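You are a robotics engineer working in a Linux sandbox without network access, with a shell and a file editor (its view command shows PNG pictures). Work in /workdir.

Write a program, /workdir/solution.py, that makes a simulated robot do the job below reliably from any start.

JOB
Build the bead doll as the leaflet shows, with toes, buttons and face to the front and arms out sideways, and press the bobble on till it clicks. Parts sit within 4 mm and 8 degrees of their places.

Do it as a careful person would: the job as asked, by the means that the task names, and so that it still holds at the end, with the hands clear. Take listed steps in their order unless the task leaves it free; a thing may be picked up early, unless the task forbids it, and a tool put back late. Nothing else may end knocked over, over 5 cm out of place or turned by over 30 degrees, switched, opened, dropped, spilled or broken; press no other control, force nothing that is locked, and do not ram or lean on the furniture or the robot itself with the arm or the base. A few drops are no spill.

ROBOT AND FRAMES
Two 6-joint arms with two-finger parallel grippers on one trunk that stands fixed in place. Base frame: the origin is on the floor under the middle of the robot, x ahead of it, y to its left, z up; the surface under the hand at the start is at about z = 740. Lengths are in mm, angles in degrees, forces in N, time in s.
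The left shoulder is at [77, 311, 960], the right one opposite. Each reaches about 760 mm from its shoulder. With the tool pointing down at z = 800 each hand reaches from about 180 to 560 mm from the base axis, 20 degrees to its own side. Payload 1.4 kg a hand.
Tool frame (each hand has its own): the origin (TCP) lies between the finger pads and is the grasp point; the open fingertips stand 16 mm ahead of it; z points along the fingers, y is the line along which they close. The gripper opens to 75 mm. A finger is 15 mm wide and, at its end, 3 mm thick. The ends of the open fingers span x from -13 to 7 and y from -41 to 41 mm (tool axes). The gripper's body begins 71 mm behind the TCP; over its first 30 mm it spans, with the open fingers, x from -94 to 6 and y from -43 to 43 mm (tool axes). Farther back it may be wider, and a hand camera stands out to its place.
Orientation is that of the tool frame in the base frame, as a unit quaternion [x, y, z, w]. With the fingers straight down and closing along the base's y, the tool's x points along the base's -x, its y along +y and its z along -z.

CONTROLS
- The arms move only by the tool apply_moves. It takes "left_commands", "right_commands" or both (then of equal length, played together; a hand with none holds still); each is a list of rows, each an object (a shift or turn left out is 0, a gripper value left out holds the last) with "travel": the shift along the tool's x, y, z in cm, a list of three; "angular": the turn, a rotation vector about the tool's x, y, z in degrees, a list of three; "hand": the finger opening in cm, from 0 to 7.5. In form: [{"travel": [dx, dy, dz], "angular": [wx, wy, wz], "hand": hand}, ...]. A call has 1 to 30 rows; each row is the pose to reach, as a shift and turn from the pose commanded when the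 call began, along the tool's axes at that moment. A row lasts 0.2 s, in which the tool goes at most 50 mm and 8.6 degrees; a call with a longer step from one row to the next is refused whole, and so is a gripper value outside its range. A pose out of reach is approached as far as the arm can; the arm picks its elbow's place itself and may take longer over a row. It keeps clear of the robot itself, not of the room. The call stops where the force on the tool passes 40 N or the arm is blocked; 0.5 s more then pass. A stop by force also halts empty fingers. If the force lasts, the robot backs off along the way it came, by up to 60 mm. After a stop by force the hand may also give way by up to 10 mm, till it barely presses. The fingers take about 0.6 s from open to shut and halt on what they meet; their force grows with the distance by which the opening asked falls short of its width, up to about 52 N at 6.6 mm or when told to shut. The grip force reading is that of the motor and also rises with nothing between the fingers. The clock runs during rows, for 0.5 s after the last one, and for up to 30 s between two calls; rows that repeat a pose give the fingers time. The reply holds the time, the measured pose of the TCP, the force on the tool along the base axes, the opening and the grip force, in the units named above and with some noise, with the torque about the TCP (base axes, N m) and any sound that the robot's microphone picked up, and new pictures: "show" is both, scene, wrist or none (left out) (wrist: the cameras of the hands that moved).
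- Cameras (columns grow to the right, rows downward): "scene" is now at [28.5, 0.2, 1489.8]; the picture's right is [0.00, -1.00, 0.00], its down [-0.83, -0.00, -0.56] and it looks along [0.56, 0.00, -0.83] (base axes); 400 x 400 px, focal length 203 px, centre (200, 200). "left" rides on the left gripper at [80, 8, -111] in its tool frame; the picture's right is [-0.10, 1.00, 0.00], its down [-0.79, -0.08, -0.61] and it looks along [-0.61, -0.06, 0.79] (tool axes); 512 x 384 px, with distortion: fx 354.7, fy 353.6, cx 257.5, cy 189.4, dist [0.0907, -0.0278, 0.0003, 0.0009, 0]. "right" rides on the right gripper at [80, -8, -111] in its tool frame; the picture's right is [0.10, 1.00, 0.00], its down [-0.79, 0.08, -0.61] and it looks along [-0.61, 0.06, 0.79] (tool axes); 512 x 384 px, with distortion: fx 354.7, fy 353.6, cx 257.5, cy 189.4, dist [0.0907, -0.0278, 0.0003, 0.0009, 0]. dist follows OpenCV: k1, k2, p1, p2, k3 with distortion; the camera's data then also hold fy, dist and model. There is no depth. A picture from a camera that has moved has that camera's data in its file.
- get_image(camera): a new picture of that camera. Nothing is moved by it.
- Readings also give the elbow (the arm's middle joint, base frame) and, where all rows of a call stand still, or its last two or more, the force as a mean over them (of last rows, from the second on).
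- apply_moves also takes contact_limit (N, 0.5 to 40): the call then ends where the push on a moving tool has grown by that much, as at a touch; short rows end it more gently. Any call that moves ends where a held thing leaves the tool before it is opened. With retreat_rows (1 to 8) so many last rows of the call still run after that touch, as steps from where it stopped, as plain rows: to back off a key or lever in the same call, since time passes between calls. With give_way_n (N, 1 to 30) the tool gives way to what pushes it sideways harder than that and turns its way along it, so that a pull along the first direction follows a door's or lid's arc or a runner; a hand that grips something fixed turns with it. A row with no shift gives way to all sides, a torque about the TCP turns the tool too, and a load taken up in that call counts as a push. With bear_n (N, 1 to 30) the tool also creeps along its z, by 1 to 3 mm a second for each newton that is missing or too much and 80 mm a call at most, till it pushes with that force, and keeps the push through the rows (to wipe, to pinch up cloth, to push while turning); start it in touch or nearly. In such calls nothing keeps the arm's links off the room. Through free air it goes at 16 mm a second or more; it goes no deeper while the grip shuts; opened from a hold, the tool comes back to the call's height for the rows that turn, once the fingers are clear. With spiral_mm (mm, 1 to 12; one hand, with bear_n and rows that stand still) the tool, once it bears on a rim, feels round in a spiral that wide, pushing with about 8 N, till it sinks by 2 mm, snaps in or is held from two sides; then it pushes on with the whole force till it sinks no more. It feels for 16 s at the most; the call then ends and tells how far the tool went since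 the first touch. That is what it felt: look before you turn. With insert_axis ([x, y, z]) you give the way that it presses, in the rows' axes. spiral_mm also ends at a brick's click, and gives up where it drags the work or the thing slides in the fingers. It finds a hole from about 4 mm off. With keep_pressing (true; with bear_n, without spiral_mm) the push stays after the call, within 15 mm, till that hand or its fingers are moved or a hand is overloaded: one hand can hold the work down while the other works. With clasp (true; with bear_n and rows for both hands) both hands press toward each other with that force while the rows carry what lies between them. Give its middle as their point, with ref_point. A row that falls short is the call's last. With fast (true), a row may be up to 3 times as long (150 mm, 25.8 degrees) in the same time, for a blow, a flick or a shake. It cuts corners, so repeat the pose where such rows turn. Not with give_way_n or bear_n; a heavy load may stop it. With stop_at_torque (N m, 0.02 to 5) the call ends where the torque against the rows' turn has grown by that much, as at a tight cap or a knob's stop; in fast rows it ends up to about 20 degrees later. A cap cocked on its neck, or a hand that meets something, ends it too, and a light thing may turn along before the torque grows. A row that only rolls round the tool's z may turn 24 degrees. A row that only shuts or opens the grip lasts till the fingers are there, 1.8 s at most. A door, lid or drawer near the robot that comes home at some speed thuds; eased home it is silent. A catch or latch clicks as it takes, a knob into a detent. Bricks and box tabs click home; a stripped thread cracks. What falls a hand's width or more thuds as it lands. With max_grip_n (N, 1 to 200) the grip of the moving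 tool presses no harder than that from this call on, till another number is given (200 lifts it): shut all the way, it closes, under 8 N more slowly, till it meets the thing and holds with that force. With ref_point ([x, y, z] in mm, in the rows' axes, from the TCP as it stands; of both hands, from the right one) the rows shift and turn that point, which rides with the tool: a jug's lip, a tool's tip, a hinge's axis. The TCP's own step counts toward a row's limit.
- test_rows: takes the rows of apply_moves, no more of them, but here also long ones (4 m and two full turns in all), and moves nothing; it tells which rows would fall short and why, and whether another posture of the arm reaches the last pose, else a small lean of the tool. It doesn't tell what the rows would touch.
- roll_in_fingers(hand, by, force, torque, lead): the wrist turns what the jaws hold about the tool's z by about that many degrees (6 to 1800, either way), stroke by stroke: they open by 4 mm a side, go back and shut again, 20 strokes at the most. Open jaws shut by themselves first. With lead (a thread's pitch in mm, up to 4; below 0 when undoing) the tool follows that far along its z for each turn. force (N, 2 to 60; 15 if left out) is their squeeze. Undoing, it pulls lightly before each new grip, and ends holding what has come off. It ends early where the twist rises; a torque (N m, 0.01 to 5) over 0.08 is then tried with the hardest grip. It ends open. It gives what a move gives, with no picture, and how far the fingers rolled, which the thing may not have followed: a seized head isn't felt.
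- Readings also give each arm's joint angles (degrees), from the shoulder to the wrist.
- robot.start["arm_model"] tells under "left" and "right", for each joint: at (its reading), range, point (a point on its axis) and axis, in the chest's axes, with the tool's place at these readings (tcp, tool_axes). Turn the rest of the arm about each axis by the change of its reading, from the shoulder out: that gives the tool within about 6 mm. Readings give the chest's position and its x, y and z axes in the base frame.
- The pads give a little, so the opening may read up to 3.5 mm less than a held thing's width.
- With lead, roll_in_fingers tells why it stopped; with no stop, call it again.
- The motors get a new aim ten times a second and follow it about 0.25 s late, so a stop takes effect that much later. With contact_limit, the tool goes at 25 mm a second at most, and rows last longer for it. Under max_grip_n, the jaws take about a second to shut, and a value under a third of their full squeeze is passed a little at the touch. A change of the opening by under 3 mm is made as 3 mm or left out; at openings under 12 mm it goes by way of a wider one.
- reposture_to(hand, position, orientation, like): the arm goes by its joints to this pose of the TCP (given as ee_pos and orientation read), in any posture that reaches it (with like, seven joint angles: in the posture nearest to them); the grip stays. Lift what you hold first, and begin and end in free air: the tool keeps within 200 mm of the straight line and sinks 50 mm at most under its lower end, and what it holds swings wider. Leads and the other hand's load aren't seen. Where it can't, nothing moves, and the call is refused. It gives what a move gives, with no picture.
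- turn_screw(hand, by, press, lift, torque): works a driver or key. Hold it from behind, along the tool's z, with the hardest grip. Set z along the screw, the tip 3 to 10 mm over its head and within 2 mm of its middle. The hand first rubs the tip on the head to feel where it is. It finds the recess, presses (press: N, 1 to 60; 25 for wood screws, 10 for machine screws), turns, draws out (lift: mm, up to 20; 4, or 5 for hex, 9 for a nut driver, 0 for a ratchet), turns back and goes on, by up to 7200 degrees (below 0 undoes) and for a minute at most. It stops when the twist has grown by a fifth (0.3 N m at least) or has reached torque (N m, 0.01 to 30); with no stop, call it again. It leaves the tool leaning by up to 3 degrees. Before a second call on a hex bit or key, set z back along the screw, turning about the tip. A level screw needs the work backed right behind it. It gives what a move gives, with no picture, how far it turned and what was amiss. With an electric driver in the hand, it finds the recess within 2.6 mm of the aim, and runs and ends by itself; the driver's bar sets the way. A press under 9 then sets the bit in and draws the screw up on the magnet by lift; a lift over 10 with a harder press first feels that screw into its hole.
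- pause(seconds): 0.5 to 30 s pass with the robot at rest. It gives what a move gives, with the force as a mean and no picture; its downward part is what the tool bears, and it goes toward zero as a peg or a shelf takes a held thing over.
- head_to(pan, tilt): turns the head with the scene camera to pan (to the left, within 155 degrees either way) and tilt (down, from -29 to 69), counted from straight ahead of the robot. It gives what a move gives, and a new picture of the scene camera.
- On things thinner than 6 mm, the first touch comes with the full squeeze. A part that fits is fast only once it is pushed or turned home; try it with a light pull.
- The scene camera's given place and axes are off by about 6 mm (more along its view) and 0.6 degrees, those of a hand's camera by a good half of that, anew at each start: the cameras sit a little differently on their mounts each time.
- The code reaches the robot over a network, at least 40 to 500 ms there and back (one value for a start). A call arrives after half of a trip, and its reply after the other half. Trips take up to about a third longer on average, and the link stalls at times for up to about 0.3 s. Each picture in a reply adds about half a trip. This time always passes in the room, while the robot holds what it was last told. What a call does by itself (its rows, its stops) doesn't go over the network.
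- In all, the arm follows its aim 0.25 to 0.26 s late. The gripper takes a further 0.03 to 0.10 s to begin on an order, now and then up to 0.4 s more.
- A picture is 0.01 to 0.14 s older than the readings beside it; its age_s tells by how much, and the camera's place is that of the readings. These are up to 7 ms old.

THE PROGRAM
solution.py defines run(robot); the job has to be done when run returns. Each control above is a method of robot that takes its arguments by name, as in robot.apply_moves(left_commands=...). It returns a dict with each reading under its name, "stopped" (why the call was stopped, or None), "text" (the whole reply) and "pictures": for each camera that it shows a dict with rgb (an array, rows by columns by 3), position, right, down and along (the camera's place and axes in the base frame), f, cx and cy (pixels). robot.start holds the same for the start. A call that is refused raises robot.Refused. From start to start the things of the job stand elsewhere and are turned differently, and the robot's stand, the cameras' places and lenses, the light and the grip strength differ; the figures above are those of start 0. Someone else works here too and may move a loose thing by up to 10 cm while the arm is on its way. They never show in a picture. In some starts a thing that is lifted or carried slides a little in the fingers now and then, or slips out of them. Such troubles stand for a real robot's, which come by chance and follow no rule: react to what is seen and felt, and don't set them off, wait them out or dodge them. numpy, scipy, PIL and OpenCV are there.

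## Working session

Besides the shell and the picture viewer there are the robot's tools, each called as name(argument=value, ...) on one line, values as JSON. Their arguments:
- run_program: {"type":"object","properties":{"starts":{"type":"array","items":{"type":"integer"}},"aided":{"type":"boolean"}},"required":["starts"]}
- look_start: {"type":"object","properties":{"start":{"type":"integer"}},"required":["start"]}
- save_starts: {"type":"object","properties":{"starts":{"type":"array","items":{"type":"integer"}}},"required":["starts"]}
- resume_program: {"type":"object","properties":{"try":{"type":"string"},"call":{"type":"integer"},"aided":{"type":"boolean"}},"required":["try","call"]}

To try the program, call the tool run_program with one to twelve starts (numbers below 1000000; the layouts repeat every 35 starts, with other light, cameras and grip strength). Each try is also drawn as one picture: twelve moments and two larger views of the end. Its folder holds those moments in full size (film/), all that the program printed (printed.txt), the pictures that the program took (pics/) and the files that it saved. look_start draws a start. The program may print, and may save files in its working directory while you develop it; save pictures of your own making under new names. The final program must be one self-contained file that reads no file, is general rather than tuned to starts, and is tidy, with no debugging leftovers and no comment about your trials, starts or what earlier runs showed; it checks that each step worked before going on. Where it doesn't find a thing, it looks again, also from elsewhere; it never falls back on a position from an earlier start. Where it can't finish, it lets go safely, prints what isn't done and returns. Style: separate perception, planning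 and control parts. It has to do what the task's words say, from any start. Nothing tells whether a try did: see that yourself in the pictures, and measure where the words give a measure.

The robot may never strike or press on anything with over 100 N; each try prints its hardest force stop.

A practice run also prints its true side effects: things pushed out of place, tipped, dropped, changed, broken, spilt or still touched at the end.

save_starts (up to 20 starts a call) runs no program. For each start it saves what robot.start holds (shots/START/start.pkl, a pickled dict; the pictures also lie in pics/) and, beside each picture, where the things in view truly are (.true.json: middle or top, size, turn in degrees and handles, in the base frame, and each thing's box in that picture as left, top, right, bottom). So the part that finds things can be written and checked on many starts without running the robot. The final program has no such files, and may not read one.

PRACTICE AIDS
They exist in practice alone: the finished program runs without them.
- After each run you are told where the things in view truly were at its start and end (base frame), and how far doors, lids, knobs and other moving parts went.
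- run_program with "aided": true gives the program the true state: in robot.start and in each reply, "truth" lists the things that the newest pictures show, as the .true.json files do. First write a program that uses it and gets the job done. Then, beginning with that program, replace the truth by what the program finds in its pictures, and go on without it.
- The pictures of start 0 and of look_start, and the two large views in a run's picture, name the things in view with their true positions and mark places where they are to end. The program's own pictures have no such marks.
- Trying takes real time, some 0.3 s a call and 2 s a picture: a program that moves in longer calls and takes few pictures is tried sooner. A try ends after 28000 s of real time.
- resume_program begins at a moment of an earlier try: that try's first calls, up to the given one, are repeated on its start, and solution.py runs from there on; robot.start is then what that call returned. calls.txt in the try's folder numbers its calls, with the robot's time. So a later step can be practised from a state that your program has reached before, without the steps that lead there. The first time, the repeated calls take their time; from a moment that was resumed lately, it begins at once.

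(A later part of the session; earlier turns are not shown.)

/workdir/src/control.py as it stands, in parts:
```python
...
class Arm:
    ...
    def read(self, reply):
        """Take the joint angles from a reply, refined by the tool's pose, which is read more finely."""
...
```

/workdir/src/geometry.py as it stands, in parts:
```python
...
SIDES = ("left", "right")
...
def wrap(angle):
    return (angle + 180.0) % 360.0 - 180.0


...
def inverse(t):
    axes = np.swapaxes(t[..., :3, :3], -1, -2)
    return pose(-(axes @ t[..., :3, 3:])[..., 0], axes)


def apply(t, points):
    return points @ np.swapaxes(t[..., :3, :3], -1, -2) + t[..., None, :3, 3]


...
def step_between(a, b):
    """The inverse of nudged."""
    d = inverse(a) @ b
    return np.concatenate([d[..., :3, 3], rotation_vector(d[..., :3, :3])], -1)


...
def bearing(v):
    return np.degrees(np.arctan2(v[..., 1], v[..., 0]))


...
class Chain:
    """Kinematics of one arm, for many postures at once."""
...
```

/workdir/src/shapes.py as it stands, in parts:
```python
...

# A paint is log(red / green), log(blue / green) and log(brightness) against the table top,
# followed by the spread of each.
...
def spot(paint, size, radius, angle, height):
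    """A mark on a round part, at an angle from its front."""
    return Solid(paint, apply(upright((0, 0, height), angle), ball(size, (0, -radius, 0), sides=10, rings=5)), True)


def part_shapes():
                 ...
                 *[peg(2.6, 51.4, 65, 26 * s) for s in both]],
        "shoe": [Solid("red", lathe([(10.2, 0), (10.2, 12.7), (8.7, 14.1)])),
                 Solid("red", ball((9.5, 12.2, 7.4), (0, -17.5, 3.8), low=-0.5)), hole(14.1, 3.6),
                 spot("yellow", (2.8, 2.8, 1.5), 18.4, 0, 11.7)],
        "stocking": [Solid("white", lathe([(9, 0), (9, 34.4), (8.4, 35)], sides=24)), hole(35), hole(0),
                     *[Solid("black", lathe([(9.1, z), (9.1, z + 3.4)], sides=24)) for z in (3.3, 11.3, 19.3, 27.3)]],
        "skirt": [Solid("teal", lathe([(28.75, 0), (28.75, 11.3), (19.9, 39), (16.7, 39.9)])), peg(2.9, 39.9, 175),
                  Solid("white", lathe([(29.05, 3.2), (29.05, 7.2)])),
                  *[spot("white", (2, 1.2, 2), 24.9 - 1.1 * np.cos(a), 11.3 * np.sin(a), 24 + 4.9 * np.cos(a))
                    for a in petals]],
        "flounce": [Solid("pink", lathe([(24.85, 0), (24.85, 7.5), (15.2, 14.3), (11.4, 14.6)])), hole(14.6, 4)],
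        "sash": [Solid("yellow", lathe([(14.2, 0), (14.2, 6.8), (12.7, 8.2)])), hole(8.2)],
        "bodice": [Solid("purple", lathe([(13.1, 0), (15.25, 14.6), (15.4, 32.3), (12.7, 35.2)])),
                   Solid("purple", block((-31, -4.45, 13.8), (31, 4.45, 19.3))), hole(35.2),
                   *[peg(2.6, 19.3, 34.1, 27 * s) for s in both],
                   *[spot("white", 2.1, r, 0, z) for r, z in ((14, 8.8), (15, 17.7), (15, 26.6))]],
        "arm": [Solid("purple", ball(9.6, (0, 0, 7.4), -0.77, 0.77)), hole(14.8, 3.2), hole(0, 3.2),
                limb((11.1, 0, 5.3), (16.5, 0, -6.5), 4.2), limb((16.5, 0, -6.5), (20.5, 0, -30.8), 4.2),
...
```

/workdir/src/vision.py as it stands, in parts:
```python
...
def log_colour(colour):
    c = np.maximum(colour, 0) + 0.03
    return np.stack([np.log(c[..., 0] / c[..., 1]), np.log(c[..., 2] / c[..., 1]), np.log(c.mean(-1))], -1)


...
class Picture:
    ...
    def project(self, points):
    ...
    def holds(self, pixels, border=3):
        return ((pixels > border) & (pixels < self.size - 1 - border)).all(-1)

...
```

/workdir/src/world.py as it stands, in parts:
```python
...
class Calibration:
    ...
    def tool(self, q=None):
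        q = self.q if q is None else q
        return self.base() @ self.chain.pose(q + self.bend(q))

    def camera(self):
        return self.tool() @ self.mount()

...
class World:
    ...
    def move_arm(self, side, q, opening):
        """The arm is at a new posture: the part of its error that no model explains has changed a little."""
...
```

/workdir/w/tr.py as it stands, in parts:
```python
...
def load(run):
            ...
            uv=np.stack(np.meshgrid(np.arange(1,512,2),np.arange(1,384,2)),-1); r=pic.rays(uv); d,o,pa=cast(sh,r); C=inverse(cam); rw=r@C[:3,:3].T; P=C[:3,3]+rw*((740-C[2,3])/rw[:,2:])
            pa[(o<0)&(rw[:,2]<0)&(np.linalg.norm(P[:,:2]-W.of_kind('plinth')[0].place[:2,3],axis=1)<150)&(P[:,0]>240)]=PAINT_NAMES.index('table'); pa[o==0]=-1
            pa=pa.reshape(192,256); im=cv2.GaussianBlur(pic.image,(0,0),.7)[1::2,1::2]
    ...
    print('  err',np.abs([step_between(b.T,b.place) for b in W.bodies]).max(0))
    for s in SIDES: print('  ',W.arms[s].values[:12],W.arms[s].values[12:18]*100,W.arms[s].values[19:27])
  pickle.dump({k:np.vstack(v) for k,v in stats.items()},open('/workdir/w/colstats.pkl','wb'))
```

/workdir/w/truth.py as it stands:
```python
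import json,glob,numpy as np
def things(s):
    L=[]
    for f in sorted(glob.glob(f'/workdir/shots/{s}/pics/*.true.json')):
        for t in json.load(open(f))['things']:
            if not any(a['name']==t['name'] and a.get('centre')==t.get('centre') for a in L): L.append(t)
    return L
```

View /workdir/w/a.png

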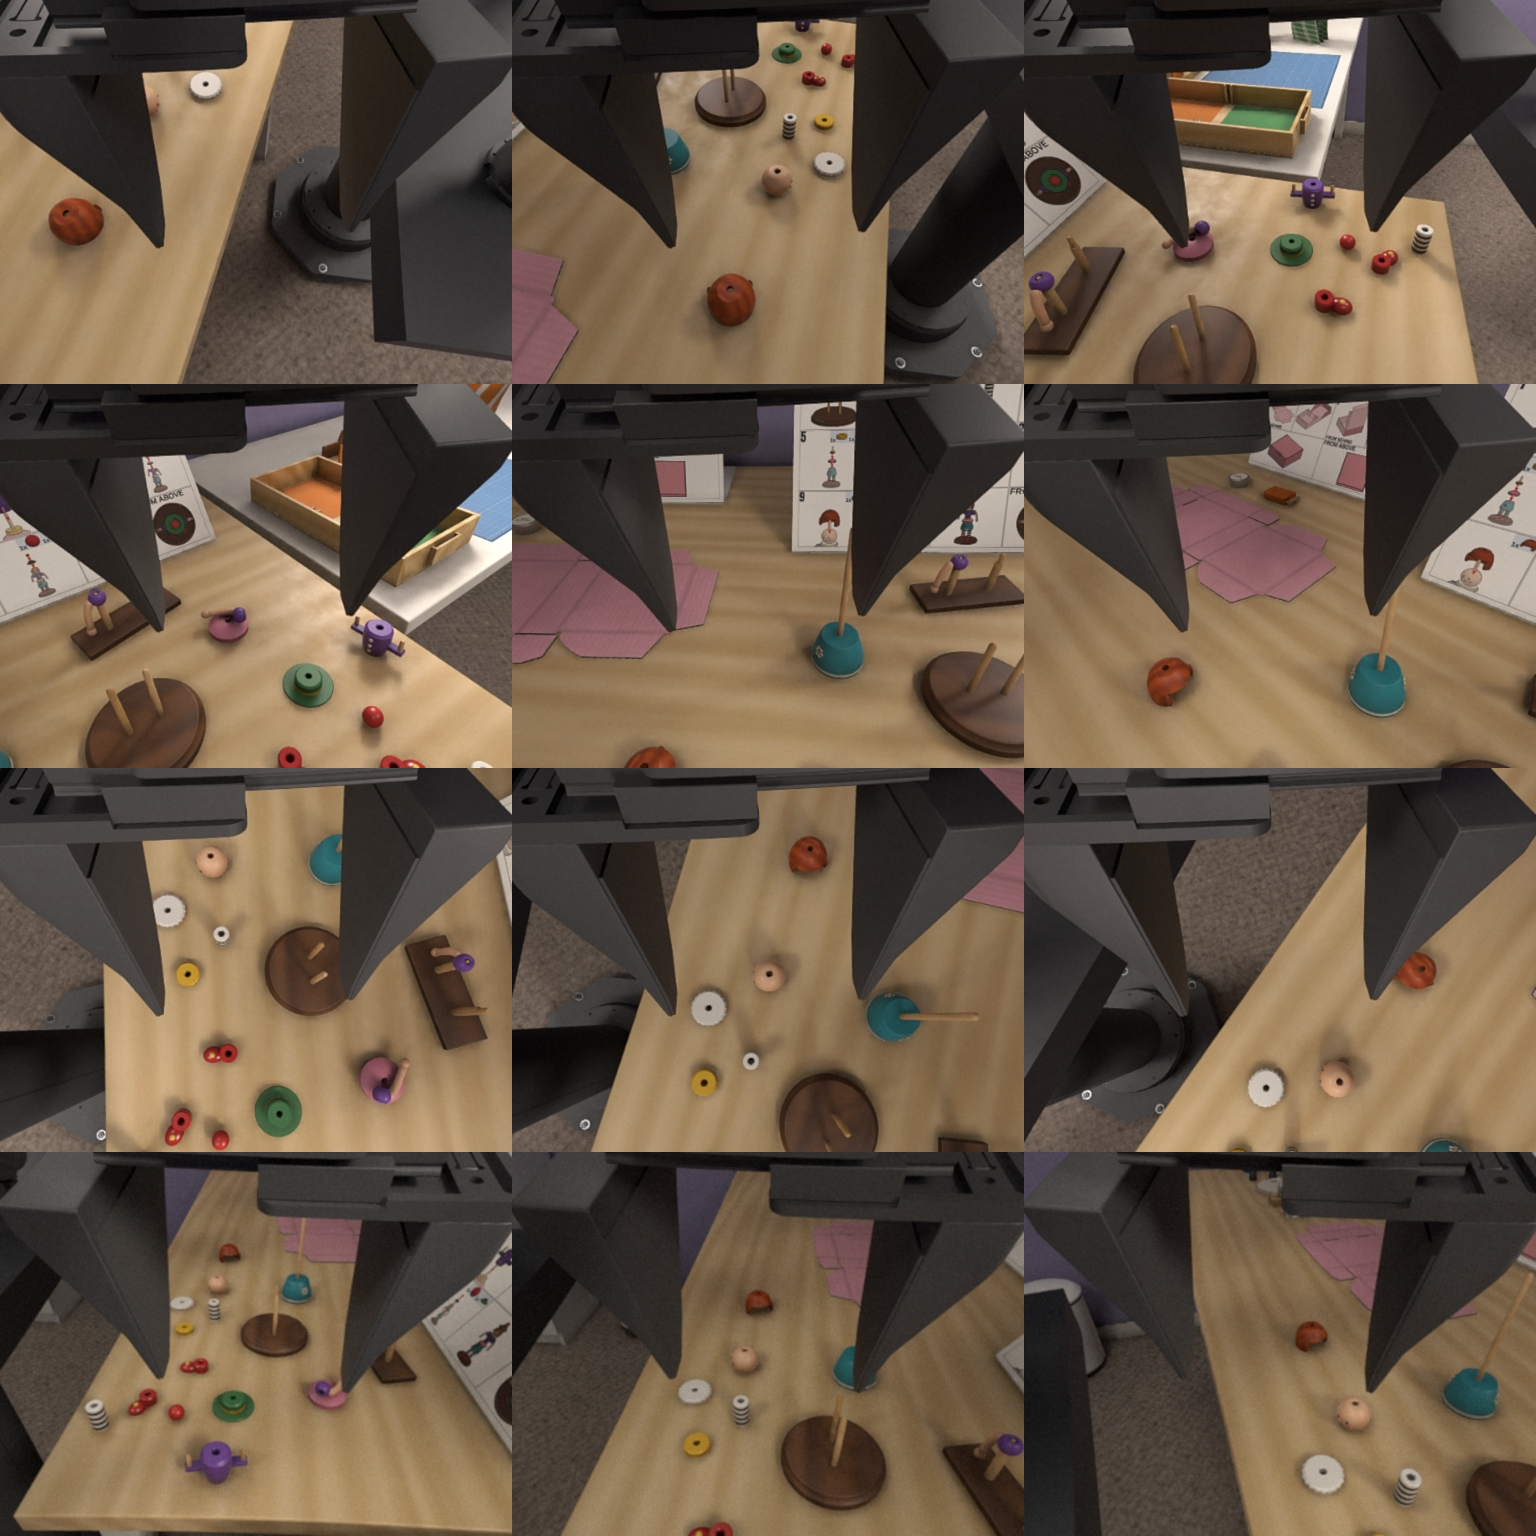

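```bash
cd /workdir; python w/tr.py 012_start1 012_start2 012_start9 012_start33 008_start6 008_start33 | grep -v '^  \[' ; python - <<'E'
import pickle,numpy as np
np.set_printoptions(precision=3,suppress=True,linewidth=200)
S=pickle.load(open('/workdir/w/colstats.pkl','rb'))
for k,v in S.items():
    c=np.maximum(v,0)+0.03; a=np.log(c[:,0]/c[:,1]); b=np.log(c[:,2]/c[:,1]); l=np.log(c.mean(1))
    u=(a+b)/2; w=(a-b)/2
    print(f'{k:9s}{len(v):6d}',*[np.percentile(x,[5,50,95]) for x in (u,w,l)], np.corrcoef([u,w,l])[[0,0,1],[1,2,2]])
E
```

```text
012_start1 14 t 5.3 surprise [ 0.45  3.73 12.1 ] innov rms late [1.28 1.19 1.33 0.16 0.33 0.85]
  Q {'wig': [0.73, 0.9], 'ruff': [0.62, 0.8], 'head': [0.41, 0.56], 'skirt': [0.61, 0.67], 'shoe': [0.75, 0.91], 'sash': [0.91, 0.93], 'plinth': [0.73, 0.81], 'stocking': [0.54, 0.71], 'flounce': [0.53, 0.61], 'hat': [0.8, 0.85], 'bodice': [0.77, 0.8], 'bobble': [0.92, 0.96], 'rest': [0.74, 0.81], 'arm': [0.6, 0.72]}
  err [0.82 0.52 0.15 0.38 0.66 0.38]
   [ 8.94  1.96 -0.55 -0.13 -1.36 -0.08  0.15  0.59  0.4   1.29  0.18  0.76] [-0.28 -0.02  0.14  0.1  -0.77 -0.09] [ 0.03  0.05  0.05  0.32  0.   -0.27  0.83  0.91]
   [-0.96 -3.05 -1.19 -0.02 -1.07 -0.03 -0.06  0.52 -0.06 -0.06 -0.43  2.32] [ 0.13 -0.05 -0.32  0.01 -0.22 -0.13] [ 0.04  0.02  0.05  0.11 -0.   -1.44 -0.99 -3.4 ]
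012_start2 14 t 5.5 surprise [0.28 1.28 2.16] innov rms late [1.3  1.43 1.23 0.74 0.4  1.33]
  Q {'skirt': [0.59, 0.65], 'wig': [0.68, 0.76], 'shoe': [0.79, 0.9], 'sash': [0.86, 0.88], 'plinth': [0.7, 0.82], 'ruff': [0.76, 0.91], 'head': [0.44, 0.68], 'flounce': [0.74, 0.83], 'stocking': [0.65, 0.77], 'rest': [0.77, 0.84], 'arm': [0.74, 0.81], 'hat': [0.8, 0.86], 'bodice': [0.71, 0.76], 'bobble': [0.92, 0.97]}
  err [1.26 0.7  0.41 0.29 0.63 0.24]
   [ 8.64  2.82 -3.71  0.08 -1.04  0.1  -0.17  0.34  0.11  1.94 -1.4  -0.45] [-0.54 -0.12 -0.16  0.06 -0.87 -0.08] [ 0.02  0.02  0.01  0.35 -0.   -0.56  1.04  1.69]
   [-8.29 -3.49 -1.36 -0.02 -0.86 -0.08 -0.15  0.33 -0.12 -1.79 -0.67  4.14] [ 0.1   0.07 -0.28 -0.16 -0.14 -0.21] [0.03 0.   0.07 0.06 0.   2.31 0.96 2.39]
012_start9 14 t 5.1 surprise [0.19 1.16 4.12] innov rms late [1.58 1.54 1.09 1.53 0.5  0.37]
  Q {'skirt': [0.52, 0.66], 'wig': [0.84, 0.93], 'ruff': [0.62, 0.82], 'shoe': [0.78, 0.92], 'sash': [0.9, 0.91], 'plinth': [0.76, 0.82], 'rest': [0.73, 0.82], 'arm': [0.7, 0.87], 'flounce': [0.8, 0.81], 'hat': [0.83, 0.87], 'bodice': [0.73, 0.8], 'stocking': [0.58, 0.73], 'head': [0.53, 0.62], 'bobble': [0.94, 0.95]}
  err [0.91 0.54 0.45 0.43 0.85 0.26]
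   [10.66 -1.69 -0.82 -0.23 -0.68 -0.24  0.42  0.19  0.24  2.08  2.09 -1.11] [-0.36  0.12 -0.11 -0.07 -0.78 -0.01] [ 0.03  0.04  0.11  0.32 -0.    0.73  2.66  1.56]
   [20.57  1.57 -3.71  0.67 -1.72 -0.05 -0.09  1.11  0.21  4.54  0.85 -0.52] [-0.03 -0.47 -0.56  0.05 -0.09 -0.31] [ 0.03  0.03  0.15  0.04  0.   -2.76  3.09 -0.78]
012_start33 14 t 5.1 surprise [ 0.71  5.58 15.61] innov rms late [7.88 5.36 3.84 1.08 1.56 0.38]
  Q {'skirt': [0.63, 0.7], 'wig': [0.62, 0.9], 'sash': [0.93, 0.93], 'plinth': [0.47, 0.79], 'ruff': [0.66, 0.87], 'stocking': [0.61, 0.69], 'rest': [0.65, 0.86], 'flounce': [0.36, 0.61], 'hat': [0.2, 0.85], 'bodice': [0.51, 0.8], 'head': [0.21, 0.6], 'arm': [0.68, 0.86], 'shoe': [0.57, 0.91], 'bobble': [0.37, 0.94]}
  err [0.66 0.58 0.23 0.21 0.56 0.31]
   [12.3  -1.14 -1.03 -0.06 -1.13 -0.3   0.53  0.56  0.47  2.26  2.23 -0.06] [-0.18 -0.15 -0.27 -0.08 -0.73 -0.06] [ 0.02  0.06  0.15  0.3  -0.    0.61 -1.8  -0.93]
   [ 24.71   5.24 -10.4   -2.39  -1.23  -0.01  -0.02  -1.34   0.42   6.03   0.28  -2.04] [-1.28  0.39 -0.97  0.35  0.07 -1.06] [-0.05  0.05  0.05 -0.03 -0.   -0.78  1.56 -6.46]
008_start6 94 t 30.1 surprise [ 0.78  7.76 17.94] innov rms late [1.4  1.49 1.28 0.27 0.26 0.51]
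  Q {'flounce': [0.4, 0.63], 'hat': [0.36, 0.85], 'bodice': [0.04, 0.58], 'shoe': [0.27, 0.67], 'bobble': [0.28, 0.65], 'plinth': [0.46, 0.75], 'stocking': [0.44, 0.68], 'rest': [0.59, 0.77], 'arm': [0.45, 0.76], 'skirt': [0.38, 0.76], 'head': [0.38, 0.55], 'wig': [0.42, 0.73], 'sash': [0.58, 0.77], 'ruff': [0.52, 0.66]}
  err [1.23 0.87 0.5  0.4  0.92 0.45]
   [ 7.79 -2.46 -6.67  0.19 -0.51 -0.26  0.47 -0.82 -0.33  1.63  2.37  1.49] [-0.68  0.11  0.56 -0.21  0.64 -0.32] [ 0.08  0.1  -0.59 -2.    0.   -1.94  2.98  0.53]
   [-10.61  -2.86  -0.6    0.13  -0.6    0.06   0.11   0.08  -0.97  -2.04   0.36   2.47] [-0.26  0.34  0.66  0.11 -0.3  -0.07] [ 0.05  0.1   0.09 -0.03  0.    1.45  4.62 -2.19]
008_start33 79 t 24.4 surprise [ 0.53  4.24 16.23] innov rms late [1.4  4.01 3.09 0.8  0.2  1.13]
  Q {'flounce': [0.32, 0.5], 'hat': [0.48, 0.86], 'bodice': [0.52, 0.7], 'shoe': [0.07, 0.66], 'bobble': [0.51, 0.7], 'plinth': [0.39, 0.74], 'ruff': [0.05, 0.66], 'stocking': [0.61, 0.78], 'rest': [0.56, 0.74], 'head': [0.07, 0.52], 'wig': [0.59, 0.78], 'arm': [0.54, 0.82], 'sash': [0.84, 0.9], 'skirt': [0.67, 0.83]}
  err [0.66 0.57 0.3  0.36 0.56 0.29]
   [12.85 -2.36 -4.89 -0.23 -1.06 -0.25  0.45  0.11 -0.12  2.94  2.37 -0.17] [ 0.26  0.03  0.   -0.1  -0.38  0.05] [ 0.05  0.06  0.42 -0.06 -0.    0.68 -1.53 -0.98]
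   [ 20.17  -2.2  -11.45  -0.39  -2.11   0.09   0.16   0.21  -1.66   6.95   0.26  -2.09] [-1.12  0.82  1.17  0.2  -0.23 -0.17] [ 0.17 -0.08  0.63  0.14  0.   -0.1   1.14 -6.55]
auburn     8796 [0.056 0.171 0.238] [0.159 0.413 0.587] [-1.72  -0.835 -0.4  ] [-0.471  0.228 -0.352]
white     12505 [0.024 0.049 0.069] [-0.204 -0.184 -0.043] [-0.797  0.167  0.475] [-0.392  0.093 -0.667]
skin      15282 [0.017 0.066 0.084] [-0.02   0.046  0.172] [-0.854 -0.158  0.266] [-0.587  0.423 -0.818]
table     28437 [-0.02  -0.003  0.023] [-0.053 -0.002  0.039] [-0.309  0.031  0.247] [-0.609 -0.19  -0.264]
red       14437 [0.272 0.504 0.677] [0.07  0.4   0.559] [-1.477 -0.771 -0.221] [ 0.488  0.055 -0.642]
walnut    23421 [0.022 0.085 0.113] [-0.103  0.047  0.222] [-1.445 -0.765 -0.278] [-0.629  0.485 -0.815]
teal       8359 [-0.317 -0.237 -0.074] [-0.661 -0.553 -0.342] [-1.271 -0.507 -0.149] [ 0.937  0.051 -0.077]
yellow     6381 [-0.49  -0.36  -0.154] [0.207 0.465 0.665] [-1.181 -0.258  0.01 ] [-0.952  0.464 -0.608]
pink      14340 [0.213 0.342 0.481] [-0.177 -0.059  0.062] [-0.805 -0.041  0.317] [-0.483 -0.378 -0.332]
purple    15805 [0.34  0.515 0.609] [-0.363 -0.297 -0.106] [-1.305 -0.563 -0.029] [-0.492  0.045 -0.821]
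green      9793 [-0.42  -0.311 -0.123] [-0.255 -0.218 -0.109] [-1.046 -0.468 -0.053] [-0.215  0.564 -0.642]
beech     14784 [-0.035 -0.007  0.023] [0.045 0.107 0.186] [-0.956 -0.457 -0.048] [-0.578  0.079 -0.496]
hole       2388 [-0.58   0.059  0.847] [-0.377 -0.088  0.802] [-2.518 -1.132 -0.186] [-0.113 -0.25  -0.465]
black      2012 [-0.033  0.025  0.081] [-0.084  0.012  0.109] [-1.969 -1.587 -0.781] [-0.642  0.191 -0.544]
rose          6 [0.018 0.072 0.116] [0.059 0.086 0.095] [-0.289 -0.216 -0.16 ] [0.552 0.594 0.685]
```

```bash
cd /workdir; python - <<'E'
import sys; sys.path.insert(0,'w')
from tr import *
ims=[]
for run in ('012_start1','012_start2'):
    st,log,L=load(run); W=World(st)
    for s,q,w,p,tr in log:
        for t in tr or []:
            if t['name']=='doll skirt' and len(ims)<16:
                W.move_arm(s,q,w); pic=Picture(p,[1,1,1]); c=pic.project(apply(inverse(W.arms[s].camera()),np.array([[*t['centre'][:2],760.]])))[0]
                if pic.holds(c,20):
                    im=cv2.getRectSubPix(p['rgb'],(110,110),tuple(map(float,c)))[::-1,::-1]; im=cv2.resize(im,None,fx=1.7,fy=1.7,interpolation=cv2.INTER_CUBIC)
                    az=wrap(bearing(W.arms[s].camera()[:3,3]-t['centre'])-t['yaw']+90)
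                    cv2.putText(im,f'{az:.0f}',(3,15),0,.5,(255,255,255)); ims.append(im)
while len(ims)%8: ims.append(ims[0]*0)
cv2.imwrite('w/a.png',np.vstack([np.hstack(ims[i:i+8]) for i in range(0,len(ims),8)])[...,::-1])
print(Chain(st,'left').low,Chain(st,'left').high,Chain(st,'left').home); print(Chain(st,'left').points, Chain(st,'left').axes, Chain(st,'left').tool[:3,3])
print([k for k in st.keys()])
E
```

```text
[-148.  -88.    2.  -88.    2. -118.] [173. 118. 175.  88. 178. 118.] [26.38  7.19 97.08 75.54 89.87 25.93]
[[  60.2  300.   919.1]
 [  78.1  291.1  960. ]
 [ 107.7  276.4 1221.9]
 [ 333.7  164.3 1219.6]
 [ 369.3  146.7 1145.8]
 [ 334.   164.1 1110.3]] [[ 0.    0.   -1.  ]
 [ 0.44  0.9   0.  ]
 [ 0.44  0.9   0.  ]
 [ 0.44  0.9   0.  ]
 [ 0.9  -0.44  0.  ]
 [-0.    0.    1.  ]] [290.2 164.  979.3]
['stopped', 'text', 'time_s', 'left_ee_pos', 'left_orientation', 'left_force', 'left_wrist_torque', 'left_width', 'left_finger_force', 'left_joint angles', 'left_elbow', 'right_ee_pos', 'right_orientation', 'right_force', 'right_wrist_torque', 'right_width', 'right_finger_force', 'right_joint angles', 'right_elbow', 'chest position', 'chest axes', 'head pan, tilt', 'truth', 'pictures', 'arm_model']
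```

View /workdir/w/a.png

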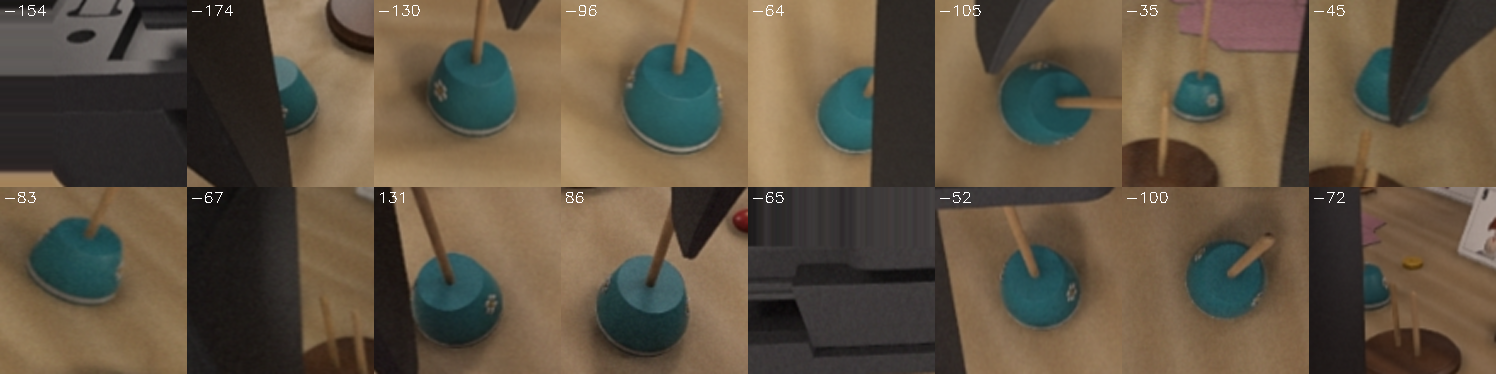

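```bash
cd /workdir; python - <<'E'
import re
s=open('src/shapes.py').read()
a=s.index('# A paint is'); b=s.index('PAINT_NAMES')
s=s[:a]+'''# A paint is given against the table top, by the logarithms of (red + blue) / green, of red / blue
# and of its brightness, followed by the spread of each.
PAINTS = {
    "red": (0.52, 0.38, -0.75, 0.15, 0.16, 0.55), "auburn": (0.17, 0.42, -0.85, 0.07, 0.15, 0.55),
    "walnut": (0.085, 0.05, -0.95, 0.04, 0.12, 0.35), "white": (0.05, -0.18, 0.05, 0.03, 0.065, 0.5),
    "pink": (0.35, -0.06, -0.1, 0.09, 0.08, 0.45), "purple": (0.51, -0.3, -0.6, 0.11, 0.11, 0.55),
    "skin": (0.068, 0.05, -0.15, 0.026, 0.075, 0.42), "green": (-0.33, -0.2, -0.6, 0.12, 0.08, 0.5),
    "teal": (-0.3, -0.63, -0.6, 0.14, 0.18, 0.5), "yellow": (-0.38, 0.48, -0.35, 0.14, 0.16, 0.5),
    "beech": (-0.007, 0.1, -0.4, 0.035, 0.07, 0.42), "black": (0.04, -0.1, -1.45, 0.06, 0.15, 0.5),
    "hole": (0.1, 0.0, -1.6, 0.6, 0.6, 0.7), "rose": (0.3, 0.07, -0.2, 0.14, 0.1, 0.5),
    "table": (0.0, 0.0, -0.1, 0.022, 0.05, 0.35),
}
'''+s[b:]
s=s.replace('''*[spot("white", (2, 1.2, 2), 24.9 - 1.1 * np.cos(a), 11.3 * np.sin(a), 24 + 4.9 * np.cos(a))
                    for a in petals]]''','''*[spot("white", (2, 1.2, 2), 24.9 - 1.1 * np.cos(a), face + 11.3 * np.sin(a), 24 + 4.9 * np.cos(a))
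                    for a in petals for face in (0, 180)]]''')
open('src/shapes.py','w').write(s)
s=open('src/vision.py').read()
s=s.replace('''    c = np.maximum(colour, 0) + 0.03
    return np.stack([np.log(c[..., 0] / c[..., 1]), np.log(c[..., 2] / c[..., 1]), np.log(c.mean(-1))], -1)''','''    colour = np.maximum(colour, 0) + np.float32(0.03)
    red, green, blue = np.moveaxis(np.log(colour), -1, 0)
    return np.stack([(red + blue) / 2 - green, (red - blue) / 2, np.log(colour.mean(-1))], -1)''')
open('src/vision.py','w').write(s)
s=open('w/tr.py').read()
s=s.replace("    for s in SIDES: print('  ',W.arms[s].values[:12]","    for s in SIDES: A=W.arms[s]; print('  home',step_between(A.chain.tool,A.tool(A.chain.home)),A.chain.home)\n    for s in SIDES: print('  ',W.arms[s].values[:12]")
open('w/tr.py','w').write(s)
E
python w/tr.py 012_start1 012_start2 012_start9 012_start33 008_start6 008_start33 | grep  'home\|Q'
```

```text
  Q {'wig': [0.75, 0.89], 'ruff': [0.64, 0.8], 'head': [0.42, 0.56], 'skirt': [0.38, 0.51], 'shoe': [0.8, 0.87], 'sash': [0.9, 0.92], 'plinth': [0.66, 0.81], 'stocking': [0.55, 0.71], 'flounce': [0.55, 0.63], 'hat': [0.83, 0.87], 'bodice': [0.6, 0.65], 'bobble': [0.94, 0.96], 'rest': [0.6, 0.66], 'arm': [0.59, 0.71]}
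  home [ 0.04  5.31  0.08 -1.47  1.07 -0.5 ] [28.21 10.56 93.14 75.86 89.9  27.71]
  home [ 2.38  0.27  0.77 -0.02 -0.16  2.33] [31.92 16.71 85.39 77.51 89.35 31.2 ]
  Q {'skirt': [0.48, 0.59], 'wig': [0.66, 0.75], 'shoe': [0.82, 0.91], 'sash': [0.86, 0.88], 'plinth': [0.62, 0.78], 'ruff': [0.76, 0.91], 'head': [0.48, 0.69], 'flounce': [0.68, 0.83], 'stocking': [0.64, 0.77], 'rest': [0.65, 0.74], 'arm': [0.74, 0.8], 'hat': [0.81, 0.88], 'bodice': [0.6, 0.67], 'bobble': [0.96, 0.97]}
  home [ 1.59  4.53  0.28 -0.03  2.03  0.1 ] [26.38  7.19 97.08 75.54 89.87 25.93]
  home [ 3.54  6.13  0.8  -1.53 -1.36  4.2 ] [42.99 14.08 88.93 76.78 90.38 42.22]
  Q {'skirt': [0.4, 0.59], 'wig': [0.84, 0.93], 'ruff': [0.64, 0.82], 'shoe': [0.71, 0.89], 'sash': [0.9, 0.91], 'plinth': [0.71, 0.81], 'rest': [0.55, 0.72], 'arm': [0.71, 0.87], 'flounce': [0.79, 0.82], 'hat': [0.85, 0.89], 'bodice': [0.62, 0.72], 'stocking': [0.6, 0.75], 'head': [0.55, 0.64], 'bobble': [0.93, 0.94]}
  home [-3.86  9.07  0.35 -3.3   0.17  1.77] [40.91 10.53 87.09 82.05 90.34 40.41]
  home [ -2.09 -10.61  -0.82   2.77   3.66  -0.48] [26.05  7.14 91.91 80.63 89.5  25.71]
  Q {'skirt': [0.52, 0.58], 'wig': [0.83, 0.9], 'sash': [0.92, 0.93], 'plinth': [0.58, 0.78], 'ruff': [0.7, 0.9], 'stocking': [0.63, 0.78], 'rest': [0.67, 0.75], 'flounce': [0.52, 0.68], 'hat': [0.81, 0.86], 'bodice': [0.62, 0.7], 'head': [0.6, 0.64], 'arm': [0.65, 0.85], 'shoe': [0.76, 0.91], 'bobble': [0.96, 0.97]}
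  home [ 0.55  4.29 -0.03 -2.92  2.13  0.89] [12.46  8.35 89.47 81.95 90.27 12.1 ]
  home [ -7.05 -16.85   5.45   5.42   2.94  -2.11] [44.38 17.49 78.44 83.8  90.27 43.8 ]
  Q {'flounce': [0.49, 0.75], 'hat': [0.54, 0.82], 'bodice': [0.33, 0.49], 'shoe': [0.53, 0.75], 'bobble': [0.7, 0.89], 'plinth': [0.48, 0.68], 'stocking': [0.55, 0.72], 'rest': [0.52, 0.68], 'arm': [0.66, 0.76], 'skirt': [0.37, 0.7], 'head': [0.44, 0.57], 'wig': [0.58, 0.76], 'sash': [0.56, 0.79], 'ruff': [0.54, 0.71]}
  home [ 1.61  3.75 -0.97 -2.78  0.66  0.03] [12.21  8.75 84.23 86.55 90.45 12.06]
  home [ 2.43  5.28 -0.69 -1.2  -2.3   2.56] [42.53 13.14 89.92 76.65 90.03 41.95]
  Q {'flounce': [0.37, 0.54], 'hat': [0.65, 0.82], 'bodice': [0.46, 0.65], 'shoe': [0.07, 0.75], 'bobble': [0.75, 0.91], 'plinth': [0.34, 0.7], 'ruff': [0.05, 0.66], 'stocking': [0.69, 0.82], 'rest': [0.5, 0.63], 'head': [0.07, 0.55], 'wig': [0.58, 0.75], 'arm': [0.68, 0.83], 'sash': [0.85, 0.9], 'skirt': [0.55, 0.68]}
  home [ 1.25  3.95  0.37 -2.75  2.12  0.96] [12.46  8.35 89.47 81.95 90.27 12.1 ]
  home [ -3.4  -19.21  -0.78   4.95   2.14  -1.9 ] [44.38 17.49 78.44 83.8  90.27 43.8 ]
```

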